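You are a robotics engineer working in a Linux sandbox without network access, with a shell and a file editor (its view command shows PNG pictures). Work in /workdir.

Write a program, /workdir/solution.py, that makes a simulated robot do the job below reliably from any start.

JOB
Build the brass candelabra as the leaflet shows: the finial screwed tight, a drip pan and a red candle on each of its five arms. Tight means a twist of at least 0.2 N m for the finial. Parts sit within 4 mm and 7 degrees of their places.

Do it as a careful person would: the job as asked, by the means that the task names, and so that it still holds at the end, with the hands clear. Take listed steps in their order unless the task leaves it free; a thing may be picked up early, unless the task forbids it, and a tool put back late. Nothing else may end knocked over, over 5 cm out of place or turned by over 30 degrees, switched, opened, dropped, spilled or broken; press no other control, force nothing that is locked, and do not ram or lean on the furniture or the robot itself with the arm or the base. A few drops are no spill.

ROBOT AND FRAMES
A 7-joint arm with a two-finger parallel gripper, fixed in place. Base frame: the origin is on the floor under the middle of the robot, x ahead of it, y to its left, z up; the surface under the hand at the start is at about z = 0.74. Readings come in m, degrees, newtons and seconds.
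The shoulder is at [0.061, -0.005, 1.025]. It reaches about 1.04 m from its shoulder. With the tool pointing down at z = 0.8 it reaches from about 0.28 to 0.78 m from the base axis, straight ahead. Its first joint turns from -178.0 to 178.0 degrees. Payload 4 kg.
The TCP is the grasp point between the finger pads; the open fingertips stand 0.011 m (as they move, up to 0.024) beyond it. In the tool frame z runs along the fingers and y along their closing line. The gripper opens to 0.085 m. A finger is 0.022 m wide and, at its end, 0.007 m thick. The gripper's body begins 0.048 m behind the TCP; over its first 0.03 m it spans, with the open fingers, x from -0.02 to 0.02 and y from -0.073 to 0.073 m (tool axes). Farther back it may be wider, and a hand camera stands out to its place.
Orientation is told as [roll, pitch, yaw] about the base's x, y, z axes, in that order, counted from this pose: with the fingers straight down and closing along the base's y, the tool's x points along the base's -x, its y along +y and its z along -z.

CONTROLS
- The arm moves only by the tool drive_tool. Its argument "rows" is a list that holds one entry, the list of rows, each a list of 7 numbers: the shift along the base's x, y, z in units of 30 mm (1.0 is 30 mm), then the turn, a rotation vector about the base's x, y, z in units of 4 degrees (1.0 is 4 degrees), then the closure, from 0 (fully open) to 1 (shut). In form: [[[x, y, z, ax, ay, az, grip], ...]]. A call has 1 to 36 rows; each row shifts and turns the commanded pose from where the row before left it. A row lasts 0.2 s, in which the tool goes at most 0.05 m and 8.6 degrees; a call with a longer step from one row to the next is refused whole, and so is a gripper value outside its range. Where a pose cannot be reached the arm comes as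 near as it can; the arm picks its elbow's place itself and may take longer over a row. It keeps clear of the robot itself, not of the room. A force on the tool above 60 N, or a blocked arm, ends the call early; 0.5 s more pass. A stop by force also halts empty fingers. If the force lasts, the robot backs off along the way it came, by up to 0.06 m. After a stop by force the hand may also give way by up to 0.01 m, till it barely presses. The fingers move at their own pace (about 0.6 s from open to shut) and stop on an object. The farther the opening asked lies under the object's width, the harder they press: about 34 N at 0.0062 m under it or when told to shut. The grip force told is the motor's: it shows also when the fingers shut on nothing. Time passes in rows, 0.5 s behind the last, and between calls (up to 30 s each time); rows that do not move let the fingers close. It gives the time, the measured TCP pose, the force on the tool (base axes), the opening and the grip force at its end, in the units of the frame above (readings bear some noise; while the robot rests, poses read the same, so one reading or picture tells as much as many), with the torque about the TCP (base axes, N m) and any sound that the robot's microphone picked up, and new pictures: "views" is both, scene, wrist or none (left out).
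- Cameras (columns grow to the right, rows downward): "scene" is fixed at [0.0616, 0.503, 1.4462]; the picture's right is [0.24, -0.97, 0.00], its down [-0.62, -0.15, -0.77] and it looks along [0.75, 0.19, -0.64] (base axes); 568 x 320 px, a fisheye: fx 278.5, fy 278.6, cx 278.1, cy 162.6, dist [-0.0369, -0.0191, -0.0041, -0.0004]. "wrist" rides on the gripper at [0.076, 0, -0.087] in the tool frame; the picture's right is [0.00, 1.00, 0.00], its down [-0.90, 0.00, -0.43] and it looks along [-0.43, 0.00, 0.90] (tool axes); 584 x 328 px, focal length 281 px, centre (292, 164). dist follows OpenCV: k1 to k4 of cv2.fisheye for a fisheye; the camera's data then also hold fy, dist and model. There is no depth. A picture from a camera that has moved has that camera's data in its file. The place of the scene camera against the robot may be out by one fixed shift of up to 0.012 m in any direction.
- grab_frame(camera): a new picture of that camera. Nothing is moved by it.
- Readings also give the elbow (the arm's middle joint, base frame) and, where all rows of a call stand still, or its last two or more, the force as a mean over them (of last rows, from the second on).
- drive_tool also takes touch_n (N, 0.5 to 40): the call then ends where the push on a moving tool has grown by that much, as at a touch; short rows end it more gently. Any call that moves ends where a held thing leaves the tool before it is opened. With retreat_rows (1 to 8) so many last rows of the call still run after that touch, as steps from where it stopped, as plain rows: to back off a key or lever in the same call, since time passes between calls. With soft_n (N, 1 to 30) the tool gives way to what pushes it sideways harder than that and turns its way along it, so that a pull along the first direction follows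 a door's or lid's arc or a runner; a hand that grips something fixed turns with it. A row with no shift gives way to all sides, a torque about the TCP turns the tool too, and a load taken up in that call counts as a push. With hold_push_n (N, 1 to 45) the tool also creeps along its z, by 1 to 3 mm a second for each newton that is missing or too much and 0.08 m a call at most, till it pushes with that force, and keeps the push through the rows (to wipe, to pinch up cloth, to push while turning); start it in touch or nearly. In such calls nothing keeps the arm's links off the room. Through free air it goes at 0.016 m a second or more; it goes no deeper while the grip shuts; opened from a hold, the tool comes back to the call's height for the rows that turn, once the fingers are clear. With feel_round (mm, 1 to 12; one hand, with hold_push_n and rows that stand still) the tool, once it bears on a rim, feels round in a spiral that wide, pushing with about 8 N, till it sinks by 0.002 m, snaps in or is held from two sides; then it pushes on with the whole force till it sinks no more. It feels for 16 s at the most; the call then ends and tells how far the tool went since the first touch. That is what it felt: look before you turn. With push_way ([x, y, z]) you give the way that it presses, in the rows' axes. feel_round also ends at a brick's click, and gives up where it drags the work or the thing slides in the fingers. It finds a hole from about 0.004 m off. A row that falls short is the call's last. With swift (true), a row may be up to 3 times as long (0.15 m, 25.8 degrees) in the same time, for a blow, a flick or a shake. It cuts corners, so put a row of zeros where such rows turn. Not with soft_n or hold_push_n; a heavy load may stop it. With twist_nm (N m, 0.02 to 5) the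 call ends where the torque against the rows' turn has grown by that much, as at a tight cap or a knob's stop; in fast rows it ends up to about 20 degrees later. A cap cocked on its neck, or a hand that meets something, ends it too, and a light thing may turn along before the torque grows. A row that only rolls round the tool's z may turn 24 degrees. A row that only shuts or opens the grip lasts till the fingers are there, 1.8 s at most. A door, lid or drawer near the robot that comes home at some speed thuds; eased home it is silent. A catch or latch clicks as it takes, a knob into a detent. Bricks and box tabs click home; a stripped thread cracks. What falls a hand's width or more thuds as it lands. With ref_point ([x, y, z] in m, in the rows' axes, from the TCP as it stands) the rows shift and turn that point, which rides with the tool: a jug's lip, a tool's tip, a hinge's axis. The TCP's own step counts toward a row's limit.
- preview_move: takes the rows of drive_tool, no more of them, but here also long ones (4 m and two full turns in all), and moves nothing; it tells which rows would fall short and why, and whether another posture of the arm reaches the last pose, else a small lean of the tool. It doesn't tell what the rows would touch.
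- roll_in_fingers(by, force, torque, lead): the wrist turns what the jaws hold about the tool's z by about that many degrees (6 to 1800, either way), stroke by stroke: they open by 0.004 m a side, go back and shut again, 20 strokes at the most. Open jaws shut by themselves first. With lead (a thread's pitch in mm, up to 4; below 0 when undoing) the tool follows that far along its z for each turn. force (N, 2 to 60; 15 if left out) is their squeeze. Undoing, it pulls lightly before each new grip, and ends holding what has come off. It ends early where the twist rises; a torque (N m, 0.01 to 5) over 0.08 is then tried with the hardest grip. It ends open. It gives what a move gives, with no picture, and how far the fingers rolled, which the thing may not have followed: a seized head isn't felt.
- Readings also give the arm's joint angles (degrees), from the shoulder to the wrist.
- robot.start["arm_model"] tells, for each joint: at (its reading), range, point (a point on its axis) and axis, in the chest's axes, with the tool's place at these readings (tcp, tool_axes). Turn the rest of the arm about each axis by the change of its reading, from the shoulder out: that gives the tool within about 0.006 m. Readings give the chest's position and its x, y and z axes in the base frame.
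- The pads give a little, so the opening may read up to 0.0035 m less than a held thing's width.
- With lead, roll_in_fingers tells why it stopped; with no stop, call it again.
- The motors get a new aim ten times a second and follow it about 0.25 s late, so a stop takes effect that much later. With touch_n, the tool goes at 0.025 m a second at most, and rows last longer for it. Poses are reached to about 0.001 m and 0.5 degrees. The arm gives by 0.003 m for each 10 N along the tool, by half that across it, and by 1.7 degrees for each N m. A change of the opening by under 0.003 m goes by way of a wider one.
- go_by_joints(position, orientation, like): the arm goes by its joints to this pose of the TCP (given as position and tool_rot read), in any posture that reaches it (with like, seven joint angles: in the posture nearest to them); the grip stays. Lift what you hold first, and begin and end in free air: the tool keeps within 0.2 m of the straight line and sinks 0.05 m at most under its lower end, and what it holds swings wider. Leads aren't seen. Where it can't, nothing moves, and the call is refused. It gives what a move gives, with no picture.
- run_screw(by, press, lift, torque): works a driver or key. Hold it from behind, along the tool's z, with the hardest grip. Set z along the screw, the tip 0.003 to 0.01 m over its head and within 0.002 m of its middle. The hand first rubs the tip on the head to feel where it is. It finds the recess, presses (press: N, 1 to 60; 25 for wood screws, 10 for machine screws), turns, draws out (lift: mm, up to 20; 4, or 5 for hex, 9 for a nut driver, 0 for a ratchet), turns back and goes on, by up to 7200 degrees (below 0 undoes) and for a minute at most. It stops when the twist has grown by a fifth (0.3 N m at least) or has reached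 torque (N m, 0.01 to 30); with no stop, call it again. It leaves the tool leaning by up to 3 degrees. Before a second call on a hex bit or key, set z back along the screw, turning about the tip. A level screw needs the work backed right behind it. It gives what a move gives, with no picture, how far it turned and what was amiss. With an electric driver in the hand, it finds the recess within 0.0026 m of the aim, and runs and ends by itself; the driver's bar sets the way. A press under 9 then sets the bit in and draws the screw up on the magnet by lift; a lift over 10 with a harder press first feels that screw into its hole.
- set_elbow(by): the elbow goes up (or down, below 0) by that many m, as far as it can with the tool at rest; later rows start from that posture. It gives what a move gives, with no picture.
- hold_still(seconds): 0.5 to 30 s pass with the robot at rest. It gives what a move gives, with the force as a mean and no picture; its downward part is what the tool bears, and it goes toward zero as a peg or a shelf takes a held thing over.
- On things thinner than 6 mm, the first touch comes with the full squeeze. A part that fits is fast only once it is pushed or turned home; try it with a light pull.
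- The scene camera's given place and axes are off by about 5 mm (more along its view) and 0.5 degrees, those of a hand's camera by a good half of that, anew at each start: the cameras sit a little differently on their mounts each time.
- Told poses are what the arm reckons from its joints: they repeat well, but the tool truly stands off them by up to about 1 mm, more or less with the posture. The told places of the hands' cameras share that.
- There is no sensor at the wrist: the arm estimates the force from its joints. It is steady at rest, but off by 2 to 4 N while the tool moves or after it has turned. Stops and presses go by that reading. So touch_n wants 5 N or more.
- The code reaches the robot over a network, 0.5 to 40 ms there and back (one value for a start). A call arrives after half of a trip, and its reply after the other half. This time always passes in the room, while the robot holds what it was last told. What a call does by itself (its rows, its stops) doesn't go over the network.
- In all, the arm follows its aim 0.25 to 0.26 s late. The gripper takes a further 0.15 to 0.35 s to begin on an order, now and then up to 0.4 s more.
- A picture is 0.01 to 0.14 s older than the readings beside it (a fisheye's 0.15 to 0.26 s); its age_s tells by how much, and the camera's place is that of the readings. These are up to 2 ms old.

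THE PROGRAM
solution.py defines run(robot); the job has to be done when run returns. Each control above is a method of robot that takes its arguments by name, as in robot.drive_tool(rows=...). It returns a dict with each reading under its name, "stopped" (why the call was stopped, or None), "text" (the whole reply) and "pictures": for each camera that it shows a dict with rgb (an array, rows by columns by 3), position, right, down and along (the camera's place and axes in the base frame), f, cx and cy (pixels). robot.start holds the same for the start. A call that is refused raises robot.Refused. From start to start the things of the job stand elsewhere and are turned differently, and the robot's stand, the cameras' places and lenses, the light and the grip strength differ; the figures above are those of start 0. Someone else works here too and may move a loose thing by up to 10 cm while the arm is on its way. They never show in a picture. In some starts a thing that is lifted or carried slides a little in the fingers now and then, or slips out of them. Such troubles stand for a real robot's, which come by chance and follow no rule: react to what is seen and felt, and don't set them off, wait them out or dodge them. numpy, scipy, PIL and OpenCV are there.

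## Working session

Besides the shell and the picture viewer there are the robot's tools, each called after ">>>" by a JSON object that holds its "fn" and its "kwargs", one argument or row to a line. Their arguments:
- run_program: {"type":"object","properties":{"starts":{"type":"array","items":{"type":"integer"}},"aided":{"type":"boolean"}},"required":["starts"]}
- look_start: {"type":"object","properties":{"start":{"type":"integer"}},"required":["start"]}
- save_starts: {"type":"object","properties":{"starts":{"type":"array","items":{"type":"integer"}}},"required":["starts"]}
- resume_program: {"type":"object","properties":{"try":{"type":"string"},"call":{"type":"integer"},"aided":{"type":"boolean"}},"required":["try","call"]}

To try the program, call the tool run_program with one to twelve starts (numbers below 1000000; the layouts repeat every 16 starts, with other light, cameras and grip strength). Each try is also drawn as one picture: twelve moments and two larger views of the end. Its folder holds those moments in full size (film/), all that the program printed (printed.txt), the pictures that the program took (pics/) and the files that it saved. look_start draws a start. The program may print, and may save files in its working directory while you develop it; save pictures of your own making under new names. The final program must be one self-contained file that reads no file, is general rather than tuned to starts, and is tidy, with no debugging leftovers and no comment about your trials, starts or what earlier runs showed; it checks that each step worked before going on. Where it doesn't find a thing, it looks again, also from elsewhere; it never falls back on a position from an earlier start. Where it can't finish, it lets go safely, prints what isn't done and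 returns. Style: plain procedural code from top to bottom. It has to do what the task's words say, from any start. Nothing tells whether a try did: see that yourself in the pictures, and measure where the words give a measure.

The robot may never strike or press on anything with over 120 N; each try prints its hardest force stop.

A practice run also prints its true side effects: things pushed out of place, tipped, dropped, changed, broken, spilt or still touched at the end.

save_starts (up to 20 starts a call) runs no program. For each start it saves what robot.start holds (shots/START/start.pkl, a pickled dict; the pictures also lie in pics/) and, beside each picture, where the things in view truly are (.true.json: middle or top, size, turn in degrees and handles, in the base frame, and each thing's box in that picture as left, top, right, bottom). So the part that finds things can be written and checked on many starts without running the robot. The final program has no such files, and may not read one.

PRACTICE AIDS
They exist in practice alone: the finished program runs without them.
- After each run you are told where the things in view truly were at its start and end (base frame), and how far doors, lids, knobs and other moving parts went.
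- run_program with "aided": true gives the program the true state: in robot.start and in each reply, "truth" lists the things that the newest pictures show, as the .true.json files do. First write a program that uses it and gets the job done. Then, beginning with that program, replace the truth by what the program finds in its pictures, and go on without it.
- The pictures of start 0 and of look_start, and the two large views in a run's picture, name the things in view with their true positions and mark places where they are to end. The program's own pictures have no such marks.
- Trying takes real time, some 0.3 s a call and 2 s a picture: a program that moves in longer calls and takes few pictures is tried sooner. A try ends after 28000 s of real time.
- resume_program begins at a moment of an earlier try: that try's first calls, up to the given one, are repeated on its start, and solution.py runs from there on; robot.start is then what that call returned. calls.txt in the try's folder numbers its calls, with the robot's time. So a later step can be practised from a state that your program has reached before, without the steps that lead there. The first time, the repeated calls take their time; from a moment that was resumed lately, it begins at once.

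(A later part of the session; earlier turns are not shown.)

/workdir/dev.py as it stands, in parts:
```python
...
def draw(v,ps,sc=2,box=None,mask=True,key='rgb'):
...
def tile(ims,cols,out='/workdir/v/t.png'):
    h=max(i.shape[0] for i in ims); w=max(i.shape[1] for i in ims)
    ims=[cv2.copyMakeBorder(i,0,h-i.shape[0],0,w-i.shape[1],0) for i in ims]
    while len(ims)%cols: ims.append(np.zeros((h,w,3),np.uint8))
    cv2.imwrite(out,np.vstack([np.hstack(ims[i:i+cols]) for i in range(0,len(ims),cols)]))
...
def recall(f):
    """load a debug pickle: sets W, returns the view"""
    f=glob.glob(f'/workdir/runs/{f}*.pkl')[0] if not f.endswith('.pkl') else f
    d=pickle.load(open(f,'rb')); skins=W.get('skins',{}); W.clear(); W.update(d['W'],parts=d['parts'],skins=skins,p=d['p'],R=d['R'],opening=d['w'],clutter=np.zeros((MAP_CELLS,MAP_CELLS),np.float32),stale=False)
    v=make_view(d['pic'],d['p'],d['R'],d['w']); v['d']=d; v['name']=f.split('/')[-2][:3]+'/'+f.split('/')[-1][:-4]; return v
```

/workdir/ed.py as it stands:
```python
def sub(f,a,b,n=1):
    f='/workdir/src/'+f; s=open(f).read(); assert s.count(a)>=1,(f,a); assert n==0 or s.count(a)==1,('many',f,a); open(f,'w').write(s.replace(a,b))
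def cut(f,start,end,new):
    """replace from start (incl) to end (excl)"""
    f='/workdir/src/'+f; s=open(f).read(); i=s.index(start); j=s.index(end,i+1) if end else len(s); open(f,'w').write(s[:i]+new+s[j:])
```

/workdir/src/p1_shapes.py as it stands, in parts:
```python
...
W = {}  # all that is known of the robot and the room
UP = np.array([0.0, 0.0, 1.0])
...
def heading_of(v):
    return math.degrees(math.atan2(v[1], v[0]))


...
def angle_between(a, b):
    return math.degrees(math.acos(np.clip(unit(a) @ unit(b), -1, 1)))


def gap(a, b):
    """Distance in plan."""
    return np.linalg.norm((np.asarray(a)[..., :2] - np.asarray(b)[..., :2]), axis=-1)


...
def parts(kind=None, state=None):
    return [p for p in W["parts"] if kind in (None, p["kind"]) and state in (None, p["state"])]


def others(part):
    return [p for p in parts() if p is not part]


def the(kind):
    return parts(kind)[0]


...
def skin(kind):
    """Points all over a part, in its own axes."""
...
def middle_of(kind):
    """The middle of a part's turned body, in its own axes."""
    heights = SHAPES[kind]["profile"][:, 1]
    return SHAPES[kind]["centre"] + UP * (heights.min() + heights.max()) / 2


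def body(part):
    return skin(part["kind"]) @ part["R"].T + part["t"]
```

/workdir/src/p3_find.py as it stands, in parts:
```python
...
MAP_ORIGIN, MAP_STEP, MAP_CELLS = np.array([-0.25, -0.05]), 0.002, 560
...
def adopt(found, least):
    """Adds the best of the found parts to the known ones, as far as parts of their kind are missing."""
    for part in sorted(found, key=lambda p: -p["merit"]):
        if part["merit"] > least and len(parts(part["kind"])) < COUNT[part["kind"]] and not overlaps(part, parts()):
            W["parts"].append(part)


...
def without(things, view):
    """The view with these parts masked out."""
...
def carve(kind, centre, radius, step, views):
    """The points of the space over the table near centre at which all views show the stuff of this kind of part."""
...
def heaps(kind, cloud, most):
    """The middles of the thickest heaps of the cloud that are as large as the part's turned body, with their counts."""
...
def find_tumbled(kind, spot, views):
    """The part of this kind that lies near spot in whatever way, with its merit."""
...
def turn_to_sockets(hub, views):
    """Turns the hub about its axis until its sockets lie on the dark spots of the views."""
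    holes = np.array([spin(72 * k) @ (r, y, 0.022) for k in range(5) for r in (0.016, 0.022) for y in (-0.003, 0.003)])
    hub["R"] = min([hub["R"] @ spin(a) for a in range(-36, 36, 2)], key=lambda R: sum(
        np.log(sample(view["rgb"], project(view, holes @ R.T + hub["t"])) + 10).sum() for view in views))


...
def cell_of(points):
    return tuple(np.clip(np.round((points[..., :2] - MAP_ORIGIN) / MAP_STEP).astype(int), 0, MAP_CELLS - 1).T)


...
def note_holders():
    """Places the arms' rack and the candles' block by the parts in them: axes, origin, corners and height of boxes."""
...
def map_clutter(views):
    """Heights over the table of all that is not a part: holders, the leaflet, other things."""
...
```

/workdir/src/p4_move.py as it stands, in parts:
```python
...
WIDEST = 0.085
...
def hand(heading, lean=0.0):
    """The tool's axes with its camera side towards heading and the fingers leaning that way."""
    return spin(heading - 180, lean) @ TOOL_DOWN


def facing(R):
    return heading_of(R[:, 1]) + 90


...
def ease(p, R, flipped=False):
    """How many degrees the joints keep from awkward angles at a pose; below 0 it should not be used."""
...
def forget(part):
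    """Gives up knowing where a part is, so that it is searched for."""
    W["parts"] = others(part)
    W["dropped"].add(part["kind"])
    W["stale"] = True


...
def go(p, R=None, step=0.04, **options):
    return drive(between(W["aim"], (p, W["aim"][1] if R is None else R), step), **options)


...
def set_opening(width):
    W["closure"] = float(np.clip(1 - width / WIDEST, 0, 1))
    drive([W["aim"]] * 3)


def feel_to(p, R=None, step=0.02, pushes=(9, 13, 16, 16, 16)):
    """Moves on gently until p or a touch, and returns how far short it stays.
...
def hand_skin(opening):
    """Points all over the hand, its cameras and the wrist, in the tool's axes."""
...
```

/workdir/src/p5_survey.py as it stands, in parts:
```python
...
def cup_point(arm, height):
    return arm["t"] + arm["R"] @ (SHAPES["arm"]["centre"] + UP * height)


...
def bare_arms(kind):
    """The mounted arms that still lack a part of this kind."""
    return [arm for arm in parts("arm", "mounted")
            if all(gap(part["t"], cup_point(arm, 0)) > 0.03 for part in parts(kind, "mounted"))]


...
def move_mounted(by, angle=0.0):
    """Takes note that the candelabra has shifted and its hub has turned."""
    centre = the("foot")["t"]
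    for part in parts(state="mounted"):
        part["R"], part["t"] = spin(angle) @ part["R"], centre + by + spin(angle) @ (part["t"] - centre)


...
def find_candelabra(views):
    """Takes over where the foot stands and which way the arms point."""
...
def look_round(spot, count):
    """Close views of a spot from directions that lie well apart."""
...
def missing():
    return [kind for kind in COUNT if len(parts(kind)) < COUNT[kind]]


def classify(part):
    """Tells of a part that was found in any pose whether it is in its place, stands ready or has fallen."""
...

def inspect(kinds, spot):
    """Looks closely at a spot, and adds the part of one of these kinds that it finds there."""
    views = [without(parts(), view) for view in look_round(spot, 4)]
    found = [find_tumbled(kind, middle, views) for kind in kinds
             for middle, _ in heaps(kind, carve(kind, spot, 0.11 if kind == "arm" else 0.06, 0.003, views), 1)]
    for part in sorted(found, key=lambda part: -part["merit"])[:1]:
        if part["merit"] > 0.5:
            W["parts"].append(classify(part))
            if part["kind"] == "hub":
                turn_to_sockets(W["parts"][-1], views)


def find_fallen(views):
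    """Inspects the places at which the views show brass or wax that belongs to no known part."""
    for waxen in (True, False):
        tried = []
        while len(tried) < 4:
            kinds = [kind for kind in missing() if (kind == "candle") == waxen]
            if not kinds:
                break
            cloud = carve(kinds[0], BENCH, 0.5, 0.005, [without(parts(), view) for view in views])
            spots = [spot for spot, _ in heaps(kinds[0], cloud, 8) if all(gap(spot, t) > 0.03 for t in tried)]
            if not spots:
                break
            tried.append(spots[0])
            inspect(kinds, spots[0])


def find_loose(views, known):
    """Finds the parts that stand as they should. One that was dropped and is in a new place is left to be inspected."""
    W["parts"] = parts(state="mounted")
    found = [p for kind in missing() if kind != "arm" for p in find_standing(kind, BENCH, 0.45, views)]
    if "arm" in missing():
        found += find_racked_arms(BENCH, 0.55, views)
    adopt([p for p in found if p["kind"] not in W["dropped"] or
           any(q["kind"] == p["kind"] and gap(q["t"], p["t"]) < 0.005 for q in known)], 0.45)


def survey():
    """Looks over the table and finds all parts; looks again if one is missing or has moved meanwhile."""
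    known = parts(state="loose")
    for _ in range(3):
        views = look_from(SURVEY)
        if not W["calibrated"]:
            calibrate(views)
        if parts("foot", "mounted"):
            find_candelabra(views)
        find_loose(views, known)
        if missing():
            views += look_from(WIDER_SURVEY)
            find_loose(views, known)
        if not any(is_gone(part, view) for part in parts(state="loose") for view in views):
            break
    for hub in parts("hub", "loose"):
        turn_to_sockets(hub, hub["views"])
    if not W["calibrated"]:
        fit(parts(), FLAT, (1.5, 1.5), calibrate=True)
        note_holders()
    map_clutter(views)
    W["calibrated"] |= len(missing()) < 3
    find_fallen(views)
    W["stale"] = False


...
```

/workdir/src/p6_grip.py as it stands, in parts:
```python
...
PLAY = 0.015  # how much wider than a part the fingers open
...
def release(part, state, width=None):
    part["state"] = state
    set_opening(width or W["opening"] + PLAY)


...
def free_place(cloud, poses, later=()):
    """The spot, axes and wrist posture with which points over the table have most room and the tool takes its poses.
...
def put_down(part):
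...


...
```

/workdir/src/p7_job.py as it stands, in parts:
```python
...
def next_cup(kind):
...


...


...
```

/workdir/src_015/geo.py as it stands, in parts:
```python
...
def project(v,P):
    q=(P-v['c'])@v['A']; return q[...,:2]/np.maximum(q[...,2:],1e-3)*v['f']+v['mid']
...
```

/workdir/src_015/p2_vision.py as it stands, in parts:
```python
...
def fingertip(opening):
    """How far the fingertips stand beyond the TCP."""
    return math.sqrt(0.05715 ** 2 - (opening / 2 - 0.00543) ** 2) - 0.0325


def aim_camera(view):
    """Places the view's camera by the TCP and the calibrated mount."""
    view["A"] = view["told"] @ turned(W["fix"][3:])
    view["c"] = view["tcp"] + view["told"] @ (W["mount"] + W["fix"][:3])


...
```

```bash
        if (points @ R[2]).min() - lowest(cloud, R) < STEADY[kind][1]:
            return R


def lowest(cloud, R):
    """How far under the TCP the hand reaches, with a margin that grows with the distance."""
    return (cloud @ R[2] - 0.05 * abs(cloud[:, 2])).min()


def resting_pose(part):
    """The tool's pose over a spot (heading 0) that stands the held part there or, failing that, lays it flat."""
    cloud, points = hand_skin(W["opening"]), skin(part["kind"]) @ part["hold"][0].T + part["hold"][1]
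    R = standing_turn(part["kind"], part["hold"], cloud)
    if R is None:
        turns = [turned((roll, 0, 0)) @ hand(0, lean) for lean in range(-30, 61, 5) for roll in np.arange(-0.6, 0.7, 0.1)]
        R = min(turns, key=lambda R: np.ptp(points @ R[2]) + max((points @ R[2]).min() - lowest(cloud, R), 0) * 3 +
                0.01 * np.linalg.norm(R - hand(0, 15)))
    middle = R @ points.mean(0)
    return -np.r_[middle[:2], min((points @ R[2]).min(), lowest(cloud, R))], R


def put_down(part):
    """Stands or lays the held part on a free spot away from the candelabra."""
    kind = part["kind"]
    part["purpose"] = "put down"
    p, R = resting_pose(part)
    axis = R @ part["hold"][0][:, 2]
    later = [(UP * 0.015, hand(heading_of(axis), -30))] * (abs(axis[2]) < 0.7 and kind not in ("hub", "cover", "pan"))
    cloud = np.vstack([hand_skin(W["opening"] + PLAY), skin(kind) @ part["hold"][0].T + part["hold"][1]])[::2] @ R.T + p
    spot, turn, flipped = free_place(cloud, [(p, R)], later)
    show(part, spot + turn @ p + UP * 0.04, turn @ R, flipped=flipped)
    p, R = resting_pose(part)
    p, R = spot + turn @ p, turn @ R
    go(p + UP * 0.015, R)
    feel_to(p, pushes=(8, 10))
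    release(part, "loose")
    rise(0.08, 0.02)
    if angle_between(part["R"][:, 2], UP) < 5 and kind != "arm":
        part["t"], part["R"] = np.r_[part["t"][:2], W["table"]], spin(heading_of(part["R"][:, 0]))
    else:
        forget(part)
        inspect([kind], part["t"] + part["R"] @ middle_of(kind))
        W["stale"] = kind in missing()


def sag_of(arm):
    """By how many degrees the arm has swung down in the fingers that hold its root."""
    along = hand(0, ROOT_LEAN) @ arm["hold"][0][:, 0]
    return -heading_of(along[::2])


def level_arm(arm):
    """Rolls the low end of an arm that has swung down on a free stretch of the table, which turns it back up."""
    sags = np.arange(-1, min(sag_of(arm) + 12, 90), 2)
    bodies = [(skin("arm") - arm["pivot"]) @ spin(0, sag).T for sag in sags]
    high = np.array([-points[:, 2].min() for points in bodies])
    way = np.c_[np.cumsum(high) * math.radians(2) - 0.11, 0 * high, high]
    R = hand(0, ROOT_LEAN)
    tcps = way - R @ (arm["hold"][1] + arm["hold"][0] @ arm["pivot"])
    cloud = np.vstack([points[::3] + w for points, w in zip(bodies[::4], way[::4])] +
                      [hand_skin(ROOT_WIDTH)[::3] @ R.T + p for p in tcps[::12]])
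    spot, turn, flipped = free_place(cloud, [(tcps[0], R), (tcps[-1], R)])
    tcps, R = spot + tcps @ turn.T, turn @ R
    travel(tcps[-1] + UP * 0.015, R, None, flipped)
    drive([(p, R) for p in tcps[::-1]] + [(tcps[0], R)] * 2)
    level = R.T @ turn
    arm["hold"] = level, arm["hold"][1] + (arm["hold"][0] - level) @ arm["pivot"]
    rise(0.03, 0.015)


def odd_grips(part):
    """Grips across the axis of a part in any pose that keep the hand off the table: (worth, p, R, pivot, flipped)."""
    kind, width = part["kind"], GRIPS[part["kind"]][0]
    holds = dict(candle=(0.076, 0.06, 0.04, 0.02), pan=(0.007, 0.004)).get(kind, (GRIPS[kind][2],))
    pads = [(0, 0.009), (0, 0.006), (0, 0.003), (0.007, 0.003), (-0.007, 0.003)]  # aside, and back from the tips
    floor = W["table"] + cv2.dilate(W["clutter"], disc(0.002))
    closed, found = hand_skin(width)[::2], []
    cloud = np.vstack([closed, hand_skin(min(width + PLAY, WIDEST))[::2]])
    first = heading_of(part["R"][2])
    for turn, lean in itertools.product(first + np.arange(0, 360, 15), range(-180, 180, 6)):
        R = part["R"] @ hand(turn, lean)
        if R[2, 2] > -0.3 or abs(R[2, 1]) > 0.55:
            continue
        for (i, hold), (j, (aside, back)) in itertools.product(enumerate(holds), enumerate(pads)):
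            pivot = SHAPES[kind]["centre"] + UP * hold
            p = part["t"] + part["R"] @ pivot - R @ (aside, 0, fingertip(width) - back)
            comfort, flipped = max((min(ease(p, R, f), ease(p + UP * 0.1, R, f), 20) - 5 * f, f) for f in (False, True))
            points = cloud @ R.T + p
            if comfort > 0 and (points[:, 2] - 0.05 * abs(cloud[:, 2]) > floor[cell_of(points)]).all():
                stands = -36 <= lean <= 66 if kind == "arm" else \
                    standing_turn(kind, (R.T @ part["R"], (part["t"] - p) @ R), closed) is not None
                worth = 8 * stands + comfort / 10 - 5 * abs(R[2, 1]) - i - min(j, 3) / 2 - abs(lean - 20) / 100
                found.append((worth, p, R, pivot, flipped))
    return sorted(found, key=lambda grip: -grip[0])


def plan_odd_grip(part):
    """The best of the odd grips, with a way in and out that is clear of the other parts."""
    cloud = hand_skin(min(GRIPS[part["kind"]][0] + PLAY, WIDEST))
    own, near = cKDTree(body(part)), cKDTree(np.vstack([body(other) for other in others(part)]))
    floor, maps, best = W["table"] + W["clutter"], margins(others(part))[:1], (-np.inf,)
    for worth, p, R, pivot, flipped in odd_grips(part):
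        if worth + 5 < best[0]:
            break
        points = cloud @ R.T + p
        outward = [unit((p - foot["t"]) * [1, 1, 0]) for foot in parts("foot")]
        for rank, way in enumerate([UP, -R[:, 2]] + [unit(v + 0.25 * UP) for v in outward]):
            swept = np.vstack([points + way * s for s in np.arange(0, 0.101, 0.0125)])
            carried = np.vstack([body(part) + way * s for s in np.arange(0.0125, 0.101, 0.0125)])
            room = near.query(swept, distance_upper_bound=0.012)[0].min(initial=0.012)
            free = (room > 0.004 and own.query(swept, distance_upper_bound=0.003)[0].min() > 0.003 and
                    (swept[:, 2] > floor[cell_of(swept)]).all() and ease(p + way * 0.1, R, flipped) > 0 and
                    room_for(np.vstack([points, body(part)]) + way * 0.1, maps))
            if free:
                snag = near.query(carried, distance_upper_bound=0.003)[0].min() < 0.003
                best = max(best, (worth + 400 * room - rank / 2 - 6 * snag, p, R, pivot, way, flipped), key=lambda b: b[0])
    if len(best) == 1:
        W["stale"] = True
        raise Trouble(f"there is no room to grip the {part['kind']}")
    return best[1:]


def pick_oddly(part, p, R, pivot, way, flipped):
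    """Takes up a part that has fallen, or that stands where the usual grip has no room."""
    width = GRIPS[part["kind"]][0]
    travel(p + way * 0.1, R, width + PLAY, flipped)
    watch(look())
    if W["stale"]:
        raise Trouble(f"things are no longer as they were round the {part['kind']}")
    close_on(part, p, R, width, pivot, way)
    part["purpose"] = "put down"
    feel_to(p + way * 0.1, pushes=(10, 14))
E
cat > src/p7_job.py <<'E'


# ---------------------------------------------------------------- the stem

def enter(p, R, depth, push, spiral):
    """From just above p, where the part meets its opening, goes in by depth; feels round if it bears on the rim."""
    settle(p + UP * 0.003, R)
    if feel_to(p - UP * depth, R, 0.003, (8, 8)) > 0.0015:
        drive([W["aim"]] * 2, hold_push_n=push, feel_round=spiral, push_way=[0, 0, -1])
        W["aim"] = W["p"], W["R"]
    return W["p"][2] < p[2] - depth + 0.0015


def sits(part, views, give):
    """Whether the views bear out that the part is where it is taken to be."""
    views = [view for view in views if match(part, view, 1.5)["sight"] > 0.3]
    if not views:
        return False
    seen = refitted(part, views, give)
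    middle = middle_of(part["kind"])
    off = np.linalg.norm(seen["t"] - part["t"] + (seen["R"] - part["R"]) @ middle)
    if part["kind"] == "candle":
        head = np.array([spin(a) @ (0.005, 0, 0.09) for a in range(0, 360, 45)]) @ seen["R"].T + seen["t"]
        if np.mean([sample(view["wax"], project(view, head)) for view in views]) < 0.3:
            return False
    return off < 0.004 and seen["share"] > (0.25 if part["kind"] == "candle" else 0.4)


def verify(part, R, t, give=(3, 3, 0, 0, 0, 0)):
    """Looks whether the part that was let go sits in its place, if need be from other sides as well."""
    view = look()
    watch(view)
    part.update(R=R, t=t)
    if not sits(part, [view], give) and not sits(part, look_round(t + R @ middle_of(part["kind"]), 3), give):
        forget(part)
        raise Trouble(f"the {part['kind']} is not in its place")


def entry_heading():
    """The way that the socket points which takes the next arm."""
    return bearing(the("foot")["t"]) - 18


def onto_rod(part, depth):
    """Brings the held part over the rod and threads it on by depth."""
    kind, foot = part["kind"], the("foot")
    heading = bearing(foot["t"])
    if kind == "hub":
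        heading += wrapped(facing(W["R"]) + entry_heading() - heading_of(part["R"][:, 0]) - heading, 72)
    for _ in range(3):
        p, R = pose_for(part, upright(part, heading), np.zeros(3), foot["t"] + UP * (ROD_TOP + 0.02))
        find_rod([show(part, p, R, 0.09, flipped=False)])
        p, R = pose_for(part, upright(part, heading), np.zeros(3), foot["t"] + UP * ROD_TOP)
        if kind == "finial" and angle_between(R[:, 2], -UP) > 5 or ease(p, R) < -10:
            break
        go(p + UP * 0.02, R)
        if enter(p, R, depth, 8, 4):
            return
        rise(0.02)
    part["purpose"] = "put down"
    raise Trouble(f"the {kind} does not go onto the rod")


def stack(part):
    """Threads the held part onto the rod and lowers it to its seat."""
    kind, foot = part["kind"], the("foot")
    onto_rod(part, 0.008)
    seat = foot["t"] + UP * SEATS[kind]
    above = 0.004 if kind == "thick" else 0.001
    if feel_to(*pose_for(part, part["R"], np.zeros(3), seat + UP * above)) > 0.008:
        rise(foot["t"][2] + ROD_TOP + 0.02 - part["t"][2], 0.015)
        raise Trouble(f"the {kind} sticks on the rod")
    heading = heading_of(part["R"][:, 0])
    release(part, "mounted")
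    rise(max(0.07, foot["t"][2] + ROD_TOP + 0.03 - W["p"][2]))
    verify(part, spin(heading), seat)
    foot["hidden"] = 0.024, SEATS[kind] + SHAPES[kind]["profile"][:, 1].max()


def roll(by, lead, calls):
    """Rolls the finial in the fingers, by so much at a call, until the robot tells of a stop, which it returns."""
    for _ in range(calls):
        stopped = note(W["robot"].roll_in_fingers(by=by, force=15, torque=0.3, lead=lead))["stopped"]
        if stopped:
            break
    W["aim"] = W["p"], W["R"]
    return stopped or ""


def screw_on(finial):
    """Sets the finial on the rod's thread and rolls it in the fingers until it is tight on its seat."""
    onto_rod(finial, 0.004)
    seat = the("foot")["t"] + UP * SEATS["finial"]
    seated = pose_for(finial, finial["R"], np.zeros(3), seat)[0]
    finial["state"] = "mounted"
    for _ in range(3):
        W["tight"] = "torque asked for" in roll(720, 1.25, 6) and W["p"][2] < seated[2] + 0.004
        if W["tight"]:
            break
        roll(-360, -1.25, 1)
    release(finial, "mounted", 0.045)
    rise(0.04)
    verify(finial, np.eye(3), seat)


# ---------------------------------------------------------------- the arms

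def clear_sweep():
    """Moves the foot if the arms, as they go round, would meet something, or if it stands out of easy reach."""
    foot, cells = the("foot"), map_cells()
    things = parts(state="loose") + parts(state="fallen")
    top, reach = heights(things), gap(cells, W["shoulder"])
    slack = np.min([room_below(top, 0.062) - 0.132, room_below(top, 0.098) - 0.147, 0.66 - reach, reach - 0.5], axis=0)
    if slack[cell_of(foot["t"])] >= 0:
        return
    floor, spots = room_below(top, -0.01), cells[gap(cells, foot["t"]) < 0.13]
    way = np.min([floor[cell_of(foot["t"] + (spots - foot["t"]) * s)] for s in (0.4, 0.7, 1)], axis=0)
    score = np.minimum(slack[cell_of(spots)], 0.008) + 3 * np.minimum(way - 0.075, 0) - 0.1 * gap(spots, foot["t"])
    spot = spots[score.argmax()]
    if gap(spot, foot["t"]) < 0.005:
        return
    heading, lean, _ = best_grip("foot", foot["t"], things)
    p, R = grip_pose("foot", foot["t"], heading, lean)
    before = spin(heading) @ (-0.06, 0, 0.07)
    travel(p + before, R, 0.04, False)
    find_rod([look()])
    p, R = grip_pose("foot", foot["t"], heading, lean)
    go(p + UP * 0.07)
    feel_to(p)
    set_opening(0)
    by = spot - foot["t"]
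    rise(0.012, 0.004)
    go(W["aim"][0] + by, step=0.008)
    rise(-0.012, 0.003)
    set_opening(0.04)
    move_mounted(by)
    go(p + by + UP * 0.07)
    go(p + by + before)
    find_rod([look()])


def plan_arms():
    """Chooses how the arms will stand at the end, and returns the loose parts that they would shut in."""
    foot, plans = the("foot"), []
    near = [p for p in parts(state="loose") if p["kind"] != "arm" and gap(p["t"], foot["t"]) < 0.22]
    for heading in entry_heading() + np.arange(-36, 36, 6):
        hub = dict(the("hub"), R=spin(heading))
        arms = [new_part("arm", *arm_place(hub, heading + 72 * k)[::-1]) for k in range(5)]
        pans = [new_part("pan", cup_point(arm, CUP_SEATS["pan"])) for arm in arms]
        rooms = [plan_pick(p, others(p) + arms + pans * (p["kind"] in CUP_SEATS))[2] for p in near]
        shut_in = [p for p, room in zip(near, rooms) if room < 0.008]
        plans.append((sum(5 if p["kind"] == "candle" else 1 for p in shut_in) - sum(rooms), heading, shut_in))
    _, W["final heading"], shut_in = min(plans, key=lambda plan: plan[0])
    return [p for p in shut_in if p["kind"] != "candle"]


def turn_about_rod(angle, up=0.0):
    """Swings the tool about the rod."""
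    (p, R), centre = W["aim"], the("foot")["t"]
    steps = np.linspace(0, 1, 2 + int(abs(angle) / 6))[1:]
    drive([(centre + spin(angle * s) @ (p - centre) + UP * up * s, spin(angle * s) @ R) for s in steps])


def turn_hub(angle):
    """Turns the hub by the cup of one of its arms, in as many swings as it takes."""
    centre, swings = the("foot")["t"], math.ceil(abs(angle) / 55 - 0.05)
    maps, cloud = margins(parts(state="loose")), hand_skin(0.045)
    for swing in [angle / max(swings, 1)] * swings:
        options = []
        for arm, turn in itertools.product(parts("arm", "mounted"), (-90, -60, 60, 90, 120, 150, 180, 210, 240, 0)):
            heading = heading_of(arm["R"][:, 0]) + turn
            p, R = grip_pose("arm", cup_point(arm, 0), heading, 20)
            poses = [(centre + spin(swing * s) @ (p - centre), spin(swing * s) @ R) for s in (0, 0.5, 1)]
            if all(room_for(cloud @ B.T + q, maps) for q, B in poses):
                options.append((min(ease(q + UP * up, B) for q, B in poses for up in (0, 0.07)), heading, arm))
        comfort, heading, arm = max(options, key=lambda option: option[0], default=(0, 0, None))
        if comfort <= 0:
            raise Trouble("no cup is in reach to turn the hub by")
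        p, R = grip_pose("arm", cup_point(arm, 0), heading, 20)
        travel(p + UP * 0.07, R, 0.045, False)
        find_cup(arm, look())
        if feel_to(*grip_pose("arm", cup_point(arm, 0), heading, 20)) > 0.003:
            W["stale"] = True
            raise Trouble("the fingers met something on their way to a cup")
        set_opening(0)
        turn_about_rod(swing)
        move_mounted(0, swing)
        set_opening(0.045)
        rise(0.07)
    study_candelabra()


def turn_to_socket(heading):
    """The least turn of the hub that makes a free socket point to heading."""
    return min([wrapped(heading - heading_of(R[:, 0])) for R, _ in open_places("arm")], key=abs)


def hover_arm(arm):
    """Holds the arm before the free socket and sees both; sets the arm level again if it has swung down."""
    for _ in range(4):
        R, t = arm_place(the("hub"), entry_heading())
        p, tool = root_grip_pose(dict(R=R, t=t))
        view = show(arm, p + UP * 0.115, tool, 0.11, 0.06, True)
        if abs(sag_of(arm)) < 7 and arm["share"] > 0.4:
            find_rod([view])
            find_hub(view)
            return
        if sag_of(arm) > 0:
            level_arm(arm)
    arm["purpose"] = "put down"
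    raise Trouble("an arm sits askew in the fingers")


def plug_in(arm):
    """Plugs the arm, held by its root, into the free socket, and by it turns the hub on for the next."""
    hub = the("hub")
    for _ in range(3):
        hover_arm(arm)
        R, t = arm_place(hub, entry_heading())
        p, tool = pose_for(arm, R, PEG_TIP, t + R @ (PEG_TIP * [1, 1, 0]))
        settle(p + UP * 0.095, tool)
        if feel_to(p + UP * 0.007) < 0.004 and enter(p, tool, 0.006, 5, 3):
            if feel_to(*pose_for(arm, R, np.zeros(3), t + UP * 0.001)) < 0.004:
                break
        go(p + UP * 0.11, step=0.015)
    else:
        arm["purpose"] = "put down"
        raise Trouble("an arm does not go into its socket")
    heading = heading_of(R[:, 0])
    last = len(parts("arm", "mounted")) == 4
    angle = wrapped(W["final heading"] - heading, 72) if last else entry_heading() - 72 - heading
    turn_about_rod(angle)
    move_mounted(0, angle)
    release(arm, "mounted", 0.017)
    rise(0.025)
    turn_about_rod(-angle, 0.03)
    rise(0.06)
    set_opening(0.07)
    seat_arms()
    verify(arm, arm["R"], arm["t"], (0.5, 0.5, 0.5, 0, 1, 3))


def plan_socket(hold):
    """The heading of the socket, and the wrist's posture, in which an arm so held by its cup goes in most easily."""
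    hub, options = the("hub"), []
    maps, cloud = margins(parts(state="loose"))[1:], hand_skin(0.045)
    for heading, flipped in itertools.product(range(0, 360, 6), (False, True)):
        R = spin(heading)
        p, tool = pose_for(dict(hold=hold), R, np.zeros(3), hub["t"] + R @ SOCKET)
        comfort = min(ease(p + UP * up, tool, flipped) for up in (0, 0.11))
        if comfort > 3 and room_for(cloud @ tool.T + p, maps):
            options.append((min(comfort, 20) - abs(turn_to_socket(heading)) / 20 - 5 * flipped, heading, flipped))
    return max(options)[1:] if options else None


def fetch_fallen_arm(arm):
    """Takes up a fallen arm by its cup; if it can be plugged in so, a free socket is first turned to suit."""
    p, R, pivot, way, flipped = plan_odd_grip(arm)
    hold = R.T @ arm["R"], (arm["t"] - p) @ R
    tool = hold[0].T
    socket = plan_socket(hold) if tool[2, 2] < -0.4 and tool[2, 0] > -0.6 and abs(tool[0, 1]) > 0.8 else None
    if socket and parts("arm", "mounted"):
        turn_hub(turn_to_socket(socket[0]))
    pick_oddly(arm, p, R, pivot, way, flipped)
    if socket and abs(turn_to_socket(socket[0])) < 15:
        arm.update(purpose="plug in by the cup", socket=socket)


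def see_peg(arm, heading):
    """Looks at the arm that is held by its cup and at the hub; returns the socket and the peg's depth in it."""
    view = look()
    arm.update(refitted(arm, [view], (0.5, 0.5, 0.5, 1, 1, 1), 2, pivot=arm["t"] + arm["R"] @ arm["pivot"]))
    arm["hold"] = W["R"].T @ arm["R"], (arm["t"] - W["p"]) @ W["R"]
    find_hub(without([arm], view))
    R, t = arm_place(the("hub"), heading)
    return R, t, t[2] - (arm["t"] + arm["R"] @ PEG_TIP)[2]


def plug_in_by_cup(arm):
    """Plugs in an arm that is held by its cup. That grip bears little push, so the eye takes the place of touch."""
    heading, flipped = arm["socket"]
    R, t = arm_place(the("hub"), heading)
    find_rod([show(arm, *pose_for(arm, R, np.zeros(3), t + UP * 0.06), 0.03, 0, flipped)])
    for _ in range(3):
        for above in (0.012, 0.003):
            settle(*pose_for(arm, R, PEG_TIP, t + R @ (PEG_TIP * [1, 1, 0]) + UP * above))
            R, t, _ = see_peg(arm, heading)
        p, tool = pose_for(arm, R, PEG_TIP, t + R @ (PEG_TIP * [1, 1, 0]))
        spiral = [(p + spin(a) @ (a / 600000, 0, -0.0025), tool) for a in range(0, 901, 45)]
        drive([(p + UP * 0.002, tool), (p, tool)] + spiral + [(p - UP * 0.004, tool), (p - UP * 0.007, tool)])
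        R, t, depth = see_peg(arm, heading)
        if depth > 0.004:
            break
    else:
        rise(0.04, 0.01)
        arm["purpose"] = "put down"
        raise Trouble("a fallen arm does not go into its socket")
    feel_to(*pose_for(arm, R @ spin(0, 1), np.zeros(3), t), 0.003, (8, 8))
    release(arm, "mounted")
    rise(0.07)
    seat_arms()
    verify(arm, arm["R"], arm["t"], (0.5, 0.5, 0.5, 0, 1, 3))
    if len(parts("arm", "mounted")) == 5:
        turn_hub(wrapped(W["final heading"] - heading_of(R[:, 0]), 72))


def fetch_arm():
    """Takes the outermost arm from the rack; arms that have fallen come last."""
    clear_sweep()
    if not parts("arm", "mounted"):
        for part in plan_arms():
            pick_any(part)
            put_down(part)
    racked = parts("arm", "loose")
    if not racked:
        return fetch_fallen_arm(parts("arm", "fallen")[0])
    if abs(turn_to_socket(entry_heading())) > 20 and parts("arm", "mounted"):
        turn_hub(turn_to_socket(entry_heading()))
    middle = W["holders"]["bar"][1] if "bar" in W["holders"] else racked[0]["t"]
    pick_arm(max(racked, key=lambda arm: gap(arm["t"], middle) - 0.05 * gap(arm["t"], the("foot")["t"])))


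# ---------------------------------------------------------------- pans and candles

def next_cup(kind):
    """The farthest arm that still lacks a part of this kind; a candle only goes where there is a pan."""
    arms = [arm for arm in bare_arms(kind) if kind == "pan" or all(arm is not bare for bare in bare_arms("pan"))]
    return max(arms, key=lambda arm: gap(cup_point(arm, 0), W["shoulder"]))


def grip_at_cup(kind, lean):
    """The heading of the hand at the next cup, and the room that it has there."""
    arm = next_cup(kind)
    cup = cup_point(arm, CUP_SEATS[kind])
    things = [p for p in parts() if p["state"] != "held" and p is not arm and
              (p["state"] != "mounted" or gap(p["t"], cup) > 0.03)]
    return best_grip(kind, cup, things, [lean])[::2]


def onto_cup(part):
    """Sets the held pan over, or the held candle into, the next cup that has none."""
    kind = part["kind"]
    arm, seat = next_cup(kind), CUP_SEATS[kind]
    heading = grip_at_cup(kind, part["lean"])[0]
    for _ in range(3):
        p, R = pose_for(part, upright(part, heading), np.zeros(3), cup_point(arm, CUP_RIM))
        find_cup(arm, show(part, p + UP * 0.025, R, 0.055, 0 if kind == "pan" else 0.03, False))
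        p, R = pose_for(part, upright(part, heading, arm["R"][:, 2]), np.zeros(3), cup_point(arm, CUP_RIM))
        go(p + UP * 0.025, R)
        if enter(p, R, 0.006, 5, 3):
            if feel_to(*pose_for(part, part["R"], np.zeros(3), cup_point(arm, seat + 0.001)), pushes=(8, 10, 10)) < 0.004:
                break
        go(p + UP * 0.025, step=0.015)
    else:
        part["purpose"] = "put down"
        raise Trouble(f"a {kind} does not go onto its cup")
    release(part, "mounted")
    rise(0.06)
    part["hidden"] = (-1, 0.025) if kind == "candle" else (0, 0)
    verify(part, arm["R"], cup_point(arm, seat), (3, 3, 0, 2, 2, 0))


# ---------------------------------------------------------------- the job

ORDER = ("thick", "hub", "arm", "cover", "slim", "finial", "pan", "candle")
NAMES = dict(thick="thick baluster", hub="hub", arm="arms", cover="hub cover", slim="slim baluster", finial="finial",
             pan="drip pans", candle="candles")


def pick_any(part, leans=None):
    """Takes up a part in the usual grip if it stands upright and there is room for that, else in any grip."""
    if part["state"] == "loose" and plan_pick(part, others(part), leans)[2] > 0:
        pick(part, leans)
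    else:
        pick_oddly(part, *plan_odd_grip(part))


def in_the_way(arm):
    """Whether a fallen arm would hinder the mounting of the others."""
    points = body(arm)
    return points[:, 2].max() > W["table"] + 0.05 or gap(points, the("foot")["t"]).min() < 0.09 or \
        any(gap(points, other["t"]).min() < 0.1 for other in parts("arm", "loose"))


def fetch(kind):
    """Takes up the next part of this kind, or first of all one that has fallen."""
    if W["stale"]:
        survey()
    if not parts("foot") or len(parts(kind, "mounted")) == len(parts(kind)) < COUNT[kind]:
        W["stale"] = True
        raise Trouble(f"no {kind if parts('foot') else 'foot'} is to be seen")
    the("foot")["state"] = "mounted"
    fallen = [part for part in parts(state="fallen") if part["kind"] != "arm" or in_the_way(part)]
    if fallen:
        return pick_any(fallen[0])
    if len(parts(kind, "mounted")) == COUNT[kind]:
        return
    if kind == "arm":
        return fetch_arm()
    if kind == "thick":
        clear_sweep()
    if kind in ("cover", "pan") and not parts(kind, "mounted"):
        study_candelabra()
    leans = [lean for lean in GRIPS[kind][3] if kind not in CUP_SEATS or grip_at_cup(kind, lean)[1] > 0]
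    pick_any(max(parts(kind, "loose"), key=lambda part: min(plan_pick(part, others(part), leans)[2], 0.012) -
                 0.001 * gap(part["t"], the("foot")["t"])), leans)


def place(part):
    """Does with the held part what it was taken up for."""
    if part["purpose"] == "put down":
        put_down(part)
    elif part["purpose"] == "plug in by the cup":
        plug_in_by_cup(part)
    else:
        dict(arm=plug_in, finial=screw_on, pan=onto_cup, candle=onto_cup).get(part["kind"], stack)(part)


def mount_all(kind):
    """Mounts the parts of this kind, with some tries to spare; tells whether all are on."""
    for _ in range(COUNT[kind] + 10):
        if len(parts(kind, "mounted")) == COUNT[kind] and not parts(state="held"):
            break
        try:
            if not parts(state="held"):
                fetch(kind)
            for part in parts(state="held"):
                place(part)
        except Trouble as trouble:
            print(f"Trying again: {trouble}.")
    return len(parts(kind, "mounted")) == COUNT[kind]


def check_work():
    """Looks the finished candelabra over; a pan or candle that is not in its place counts as missing again."""
    views = study_candelabra()
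    for part in parts("pan") + parts("candle"):
        give = (3, 3, 0.5, 3, 3, 0)
        if not sits(part, views, give) and not sits(part, look_round(part["t"] + middle_of(part["kind"]), 3), give):
            forget(part)
    return not missing()


def leave():
    """Sets down what is still held and lifts the open hand clear."""
    for part in parts(state="held"):
        try:
            put_down(part)
        except Trouble as trouble:
            print(f"The {part['kind']} could not be put down as it should: {trouble}.")
    if not parts(state="held"):
        set_opening(max(W["opening"], 0.04))
    go(np.r_[W["p"][:2], max(W["p"][2], W["table"] + 0.3)])


def run(robot):
    picture = robot.start["pictures"]["wrist"]
    W.update(robot=robot, parts=[], skins={}, holders={}, dropped=set(), fix=np.zeros(6), table=0.74, tone=None,
             closure=0.0, flipped=False, calibrated=False, stale=True, tight=False,
             clutter=np.zeros((MAP_CELLS, MAP_CELLS), np.float32), bare=np.zeros((MAP_CELLS, MAP_CELLS), bool))
    note(robot.start)
    W["aim"] = W["p"], W["R"]
    W["shoulder"] = np.array(robot.start["chest position"]) + np.array(robot.start["arm_model"]["point"][0]) * [1, 1, 0]
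    W["mount"] = (picture["position"] - W["p"]) @ camera_axes(picture)
    W["lens"], W["sight"] = (picture["position"] - W["p"]) @ W["R"], picture["along"] @ W["R"]
    try:
        go(np.r_[W["p"][:2], max(W["p"][2], 1.07)])
        for _ in range(3):
            if not all(mount_all(kind) for kind in ORDER) or check_work():
                break
    except (Trouble, robot.Refused) as trouble:
        print(f"Stopping: {trouble}.")
    leave()
    undone = [f"{NAMES[kind]} ({len(parts(kind, 'mounted'))} of {COUNT[kind]} on)" for kind in ORDER
              if len(parts(kind, "mounted")) < COUNT[kind]] + ["tightening the finial"] * (not W["tight"])
    print("Not done: " + ", ".join(undone) if undone else "The candelabra is built.")
E
python - <<'E'
from ed import *
sub('p1_shapes.py','import math\n','import itertools\nimport math\n')
sub('p1_shapes.py','state: loose, held or mounted.','state: loose, fallen, held or mounted.')
E
sh mk.sh final; python -m pyflakes solution.py 2>/dev/null | head
```

```text
1963 solution.py
```

```bash
cd /workdir; python - <<'E'
from ed import *
cut('p7_job.py','def next_cup(kind):','def grip_at_cup','''def next_cup(kind):
    """The farthest arm that still lacks a part of this kind."""
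    return max(bare_arms(kind), key=lambda arm: gap(cup_point(arm, 0), W["shoulder"]))


''')
cut('p7_job.py','def in_the_way(arm):','def fetch(kind)','''def in_the_way(arm):
    """Whether a fallen arm would hinder the mounting of the others, or be shut in by them."""
    points = body(arm)
    touches = cKDTree(np.vstack([body(other) for other in others(arm)])).query(points)[0].min() < 0.005
    return touches or points[:, 2].max() > W["table"] + 0.05 or gap(cup_point(arm, 0), the("foot")["t"]) < 0.14


''')
sub('p6_grip.py','''        forget(part)
        inspect([kind], part["t"] + part["R"] @ middle_of(kind))
        W["stale"] = kind in missing()
''','''        W["parts"] = others(part)
        if not inspect([kind], part["t"] + part["R"] @ middle_of(kind)):
            forget(part)
''')
cut('p5_survey.py','def inspect(kinds, spot):','def find_fallen','''def inspect(kinds, spot):
    """Looks closely at a spot, adds the part of one of these kinds that it finds there, and tells whether it did."""
    views = [without(parts(), view) for view in look_round(spot, 4)]
    found = [find_tumbled(kind, middle, views) for kind in kinds
             for middle, _ in heaps(kind, carve(kind, spot, 0.11 if kind == "arm" else 0.06, 0.003, views), 1)]
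    best = max(found, key=lambda part: part["merit"], default=None)
    if best is None or best["merit"] < 0.5:
        return False
    part = classify(best)
    if part["kind"] == "hub":
        turn_to_sockets(part, views)
    W["parts"].append(part)
    return True


''')
cut('p5_survey.py','    adopt([p for p in found if p["kind"] not in W["dropped"] or','def survey','''    unmoved = [dict(q, merit=p["merit"]) for p in found for q in known
               if p["kind"] == q["kind"] in W["dropped"] and gap(p["t"], q["t"]) < 0.005]
    adopt([p for p in found if p["kind"] not in W["dropped"]] + unmoved, 0.45)


''')
sub('p6_grip.py','''            if comfort > 0 and (points[:, 2] - 0.05 * abs(cloud[:, 2]) > floor[cell_of(points)]).all():
''','''            x, y, z = ((body(part) - p) @ R).T
            wider = (abs(x) < 0.012) & (z < fingertip(width) + 0.001) & (abs(abs(y) - width / 2 - 0.0115) < 0.01)
            if comfort > 0 and not wider.any() and (points[:, 2] - 0.05 * abs(cloud[:, 2]) > floor[cell_of(points)]).all():
''')
sub('p6_grip.py','math.radians(2) - 0.11','math.radians(2) - 0.09')
sub('p6_grip.py','''[(tcps[0], R)] * 2)''','''[(tcps[0], R)] * 2, touch_n=25)''')
sub('p7_job.py','''        if abs(sag_of(arm)) < 7 and arm["share"] > 0.4:''','''        if -12 < sag_of(arm) < 7 and arm["share"] > 0.4:''')
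sub('p7_job.py','''        if kind == "finial" and angle_between(R[:, 2], -UP) > 5 or ease(p, R) < -10:
            break
''','''        off_axis = angle_between(R[:, 2], -UP) > 5 or abs(part["hold"][1][0]) > 0.003
        if kind == "finial" and off_axis or ease(p, R) < -10:
            break
''')
sub('p7_job.py','''    W["aim"] = W["p"], W["R"]
    return stopped or ""''','''    W["aim"], W["closure"] = (W["p"], W["R"]), 1 - W["opening"] / WIDEST
    return stopped or ""''')
sub('p7_job.py','''        W["tight"] = "torque asked for" in roll(720, 1.25, 6) and W["p"][2] < seated[2] + 0.004
        if W["tight"]:
            break
        roll(-360, -1.25, 1)
''','''        stopped = roll(720, 1.25, 4)
        W["tight"] = "torque asked for" in stopped and W["p"][2] < seated[2] + 0.004
        if W["tight"]:
            break
        if stopped:
            roll(-360, -1.25, 1)
        elif W["p"][2] < seated[2]:
            go(seated + UP * 0.003)
''')
cut('p7_job.py','def leave():','def run','''def leave():
    """Sets down what is still held and lifts the open hand clear."""
    try:
        for part in parts(state="held"):
            put_down(part)
    except Trouble:
        for part in parts(state="held"):
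            feel_to(W["p"] - UP * (body(part)[:, 2].min() - W["table"]))
            release(part, "fallen")
    set_opening(max(W["opening"], 0.04))
    go(np.r_[W["p"][:2], max(W["p"][2], W["table"] + 0.3)])


''')
E
cat > t13.py <<'E'
from dev import *
vs=[recall(f'013_start6/{n:03d}') for n in range(1,8)]
v=recall('013_start6/008'); W.update(holders={},bare=np.zeros((MAP_CELLS,MAP_CELLS),bool),dropped=set(),flipped=False)
for x in vs: aim_camera(x)
for p in parts(): p['views']=[]
the('foot')['state']='loose'
note_holders(); map_clutter(vs); keep={k:W[k] for k in ('holders','bare','clutter','dropped','flipped')}
ims=[]
for x in (vs[0],vs[5]):
    im=draw(x,[],1.4,mask=False)
    for R,t,lo,hi,h in W['holders'].values():
        q=project(x,np.array([(lo[0],lo[1],0),(hi[0],lo[1],0),(hi[0],hi[1],0),(lo[0],hi[1],0)])@R.T+np.r_[t[:2],W['table']+h])
        cv2.polylines(im,[np.round(q*1.4+0.2).astype(np.int32)],True,(255,0,0),1)
    ims.append(im)
ims.append(cv2.applyColorMap(np.uint8(np.clip(W['clutter']/0.08,0,1)*255)[::-1,::-1],cv2.COLORMAP_JET)[100:])
vs=[recall(f'013_start6/{n:03d}') for n in range(30,41)]
v=recall('013_start6/041'); W.update(keep); 
pic=v['d']['pic']; W["lens"], W["sight"] = (pic["position"] - W["p"]) @ W["R"], pic["along"] @ W["R"]
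t0=time.time(); before=[heading_of(a['R'][:,0]) for a in parts('arm','mounted')]; move_mounted(0,100); find_candelabra(vs); print(before,[heading_of(a['R'][:,0]) for a in parts('arm','mounted')],time.time()-t0)
def travel(p,R,*a): print('travel',p,round(facing(R)),round(angle_between(R[:,2],-UP)),a); W['aim']=p,R
it=iter([vs[5],vs[8],vs[9],vs[10]])
def look(): return next(it)
find_fallen(vs); print(time.time()-t0)
a=parts(state='fallen')[0]; print(a['merit'],in_the_way(a))
t0=time.time(); g=odd_grips(a); print(len(g),time.time()-t0)
p,R,pivot,way,fl=plan_odd_grip(a); print(p,facing(R),R,way,fl,time.time()-t0)
x=vs[5]; im=draw(x,[a],1.4,mask=False)
for q in project(x,hand_skin(0.0416)@R.T+p): cv2.circle(im,tuple(np.round(q*1.4).astype(int).tolist()),1,(255,0,0),-1)
ims.append(im); tile(ims,2)
a.update(state='held',hold=(R.T@a['R'],(a['t']-p)@R),pivot=pivot); W.update(p=p,R=R,opening=0.0266)
print('socket',plan_socket(a['hold']),a['hold'][0].T)
t0=time.time(); p,R=resting_pose(a); print(p,R,R@a['hold'][0],time.time()-t0)
axis = R @ a["hold"][0][:, 2]
cloud = np.vstack([hand_skin(W["opening"] + PLAY), skin('arm') @ a["hold"][0].T + a["hold"][1]])[::2] @ R.T + p
spot,turn,fl=free_place(cloud,[(p,R)],[(UP * 0.015, hand(heading_of(axis), -30))]); print(spot,heading_of(turn[:,0]),fl,time.time()-t0)
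a.update(state='fallen',R=turn@R@a['hold'][0],t=spot+turn@(p+R@a['hold'][1])); print(in_the_way(a))
p,R,pivot,way,fl=plan_odd_grip(a); print(p,facing(R),R,way,fl,time.time()-t0)
hold=(R.T@a['R'],(a['t']-p)@R); print('socket',plan_socket(hold),hold[0].T)
E
python t13.py
```

```text
[-23.097300263403007, -95.13052387100103] [-24.03646235612732, -96.02579077017955] 1.0109539031982422Traceback (most recent call last):
  File "/workdir/t13.py", line 23, in <module>
    find_fallen(vs); print(time.time()-t0)
    ~~~~~~~~~~~^^^^
  File "prog", line 1110, in find_fallen
  File "prog", line 1084, in inspect
  File "prog", line 1059, in look_round
  File "prog", line 864, in travel
KeyError: 'aim'
```

View /workdir/v/t.png

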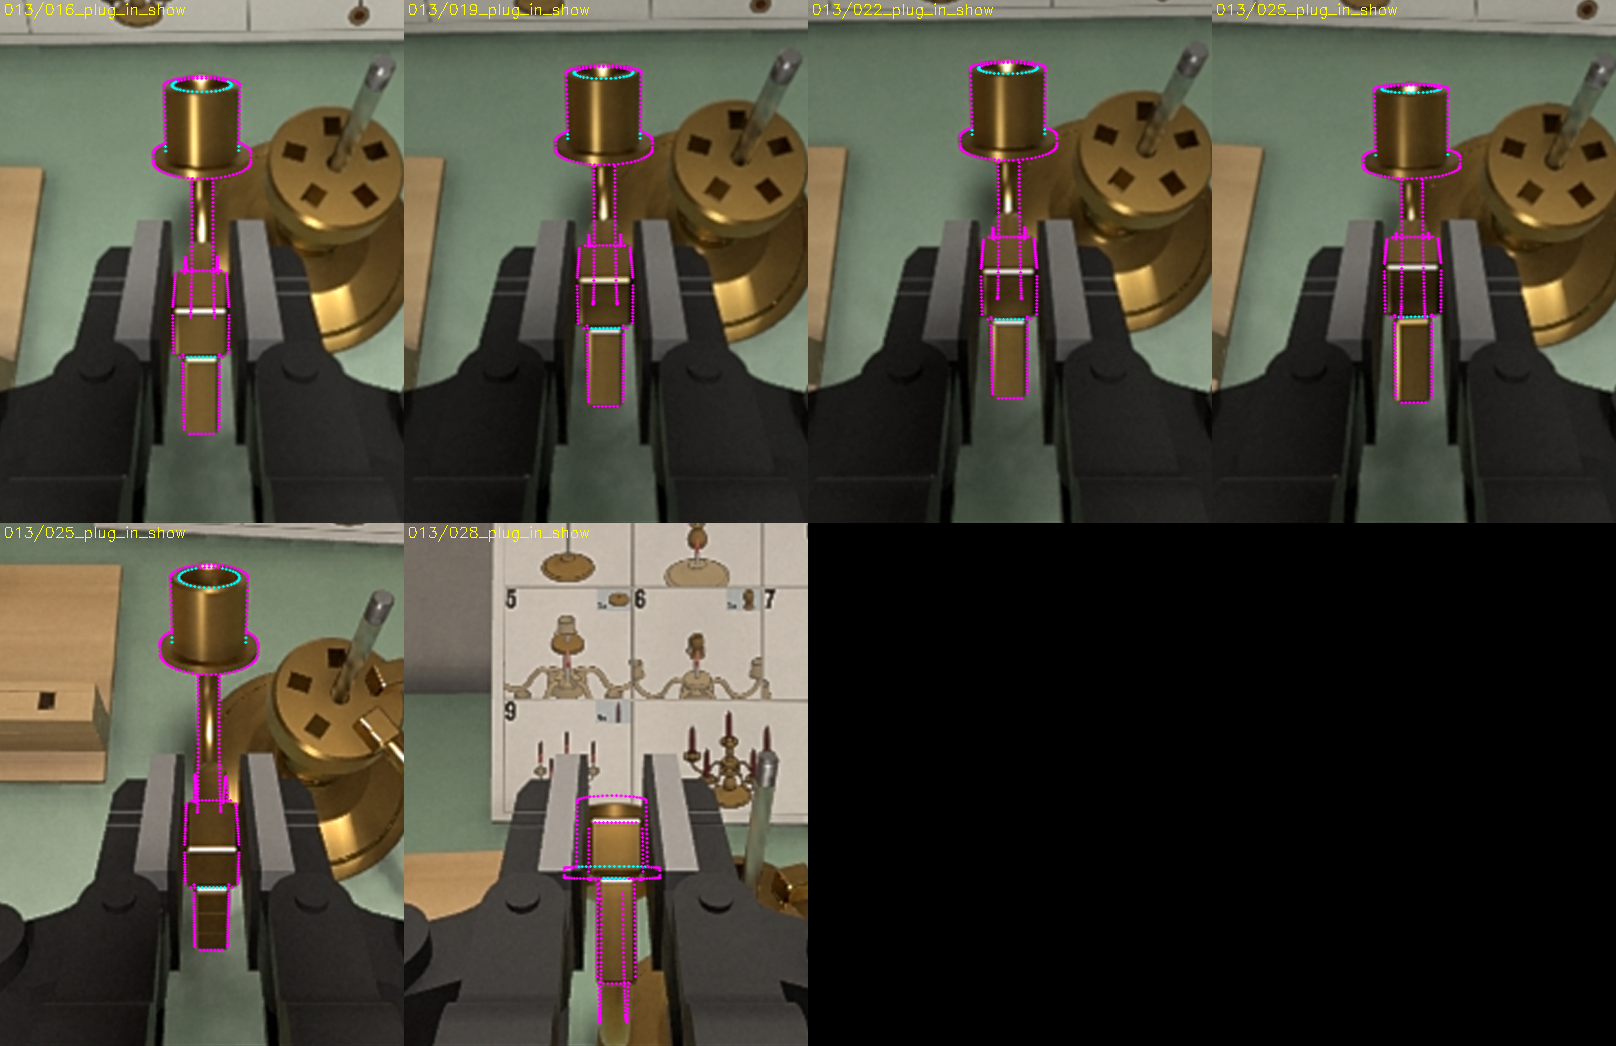

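```bash
cd /workdir; sed -i 's/^find_fallen(vs);/import dev; dev.travel=travel; dev.look=look; find_fallen(vs);/' t13.py; python t13.py
```

```text
[-23.097300263403007, -95.13052387100103] [-24.03646235612732, -96.02579077017955] 0.9281532764434814
travel [0.16 0.68 0.85] 15 60 (0.085, False)
travel [0.21 0.67 0.89] 45 36 (0.085, False)
travel [0.25 0.71 0.9 ] 75 12 (0.085, False)
travel [0.34 0.62 0.89] 135 60 (0.085, False)
8.70032286643982
0.856682858821514 True
212 0.34122490882873535
[0.27 0.7  0.79] -23.198152253628294 [[ 0.84 -0.38 -0.38]
 [-0.24 -0.9   0.37]
 [-0.48 -0.23 -0.85]] [0. 0. 1.] False 1.0032553672790527
socket (48, False) [[ 0.65 -0.66  0.37]
 [-0.58 -0.75 -0.33]
 [ 0.5   0.   -0.87]]
[0.04 0.01 0.04] [[ 0.87  0.   -0.5 ]
 [ 0.28 -0.83  0.49]
 [-0.41 -0.56 -0.71]] [[ 0.37 -0.33  0.87]
 [ 0.91  0.29 -0.28]
 [-0.16  0.9   0.41]] 0.018256425857543945
[0.01 0.63 0.74] -15.000000000000002 False 1.4762146472930908
False
[0.05 0.63 0.77] -33.055786337317116 [[ 0.56 -0.55 -0.62]
 [-0.37 -0.84  0.4 ]
 [-0.74 -0.   -0.67]] [0. 0. 1.] False 2.1411049365997314
socket (120, False) [[ 0.17 -0.98  0.05]
 [-0.94 -0.17 -0.3 ]
 [ 0.31  0.   -0.95]]
```

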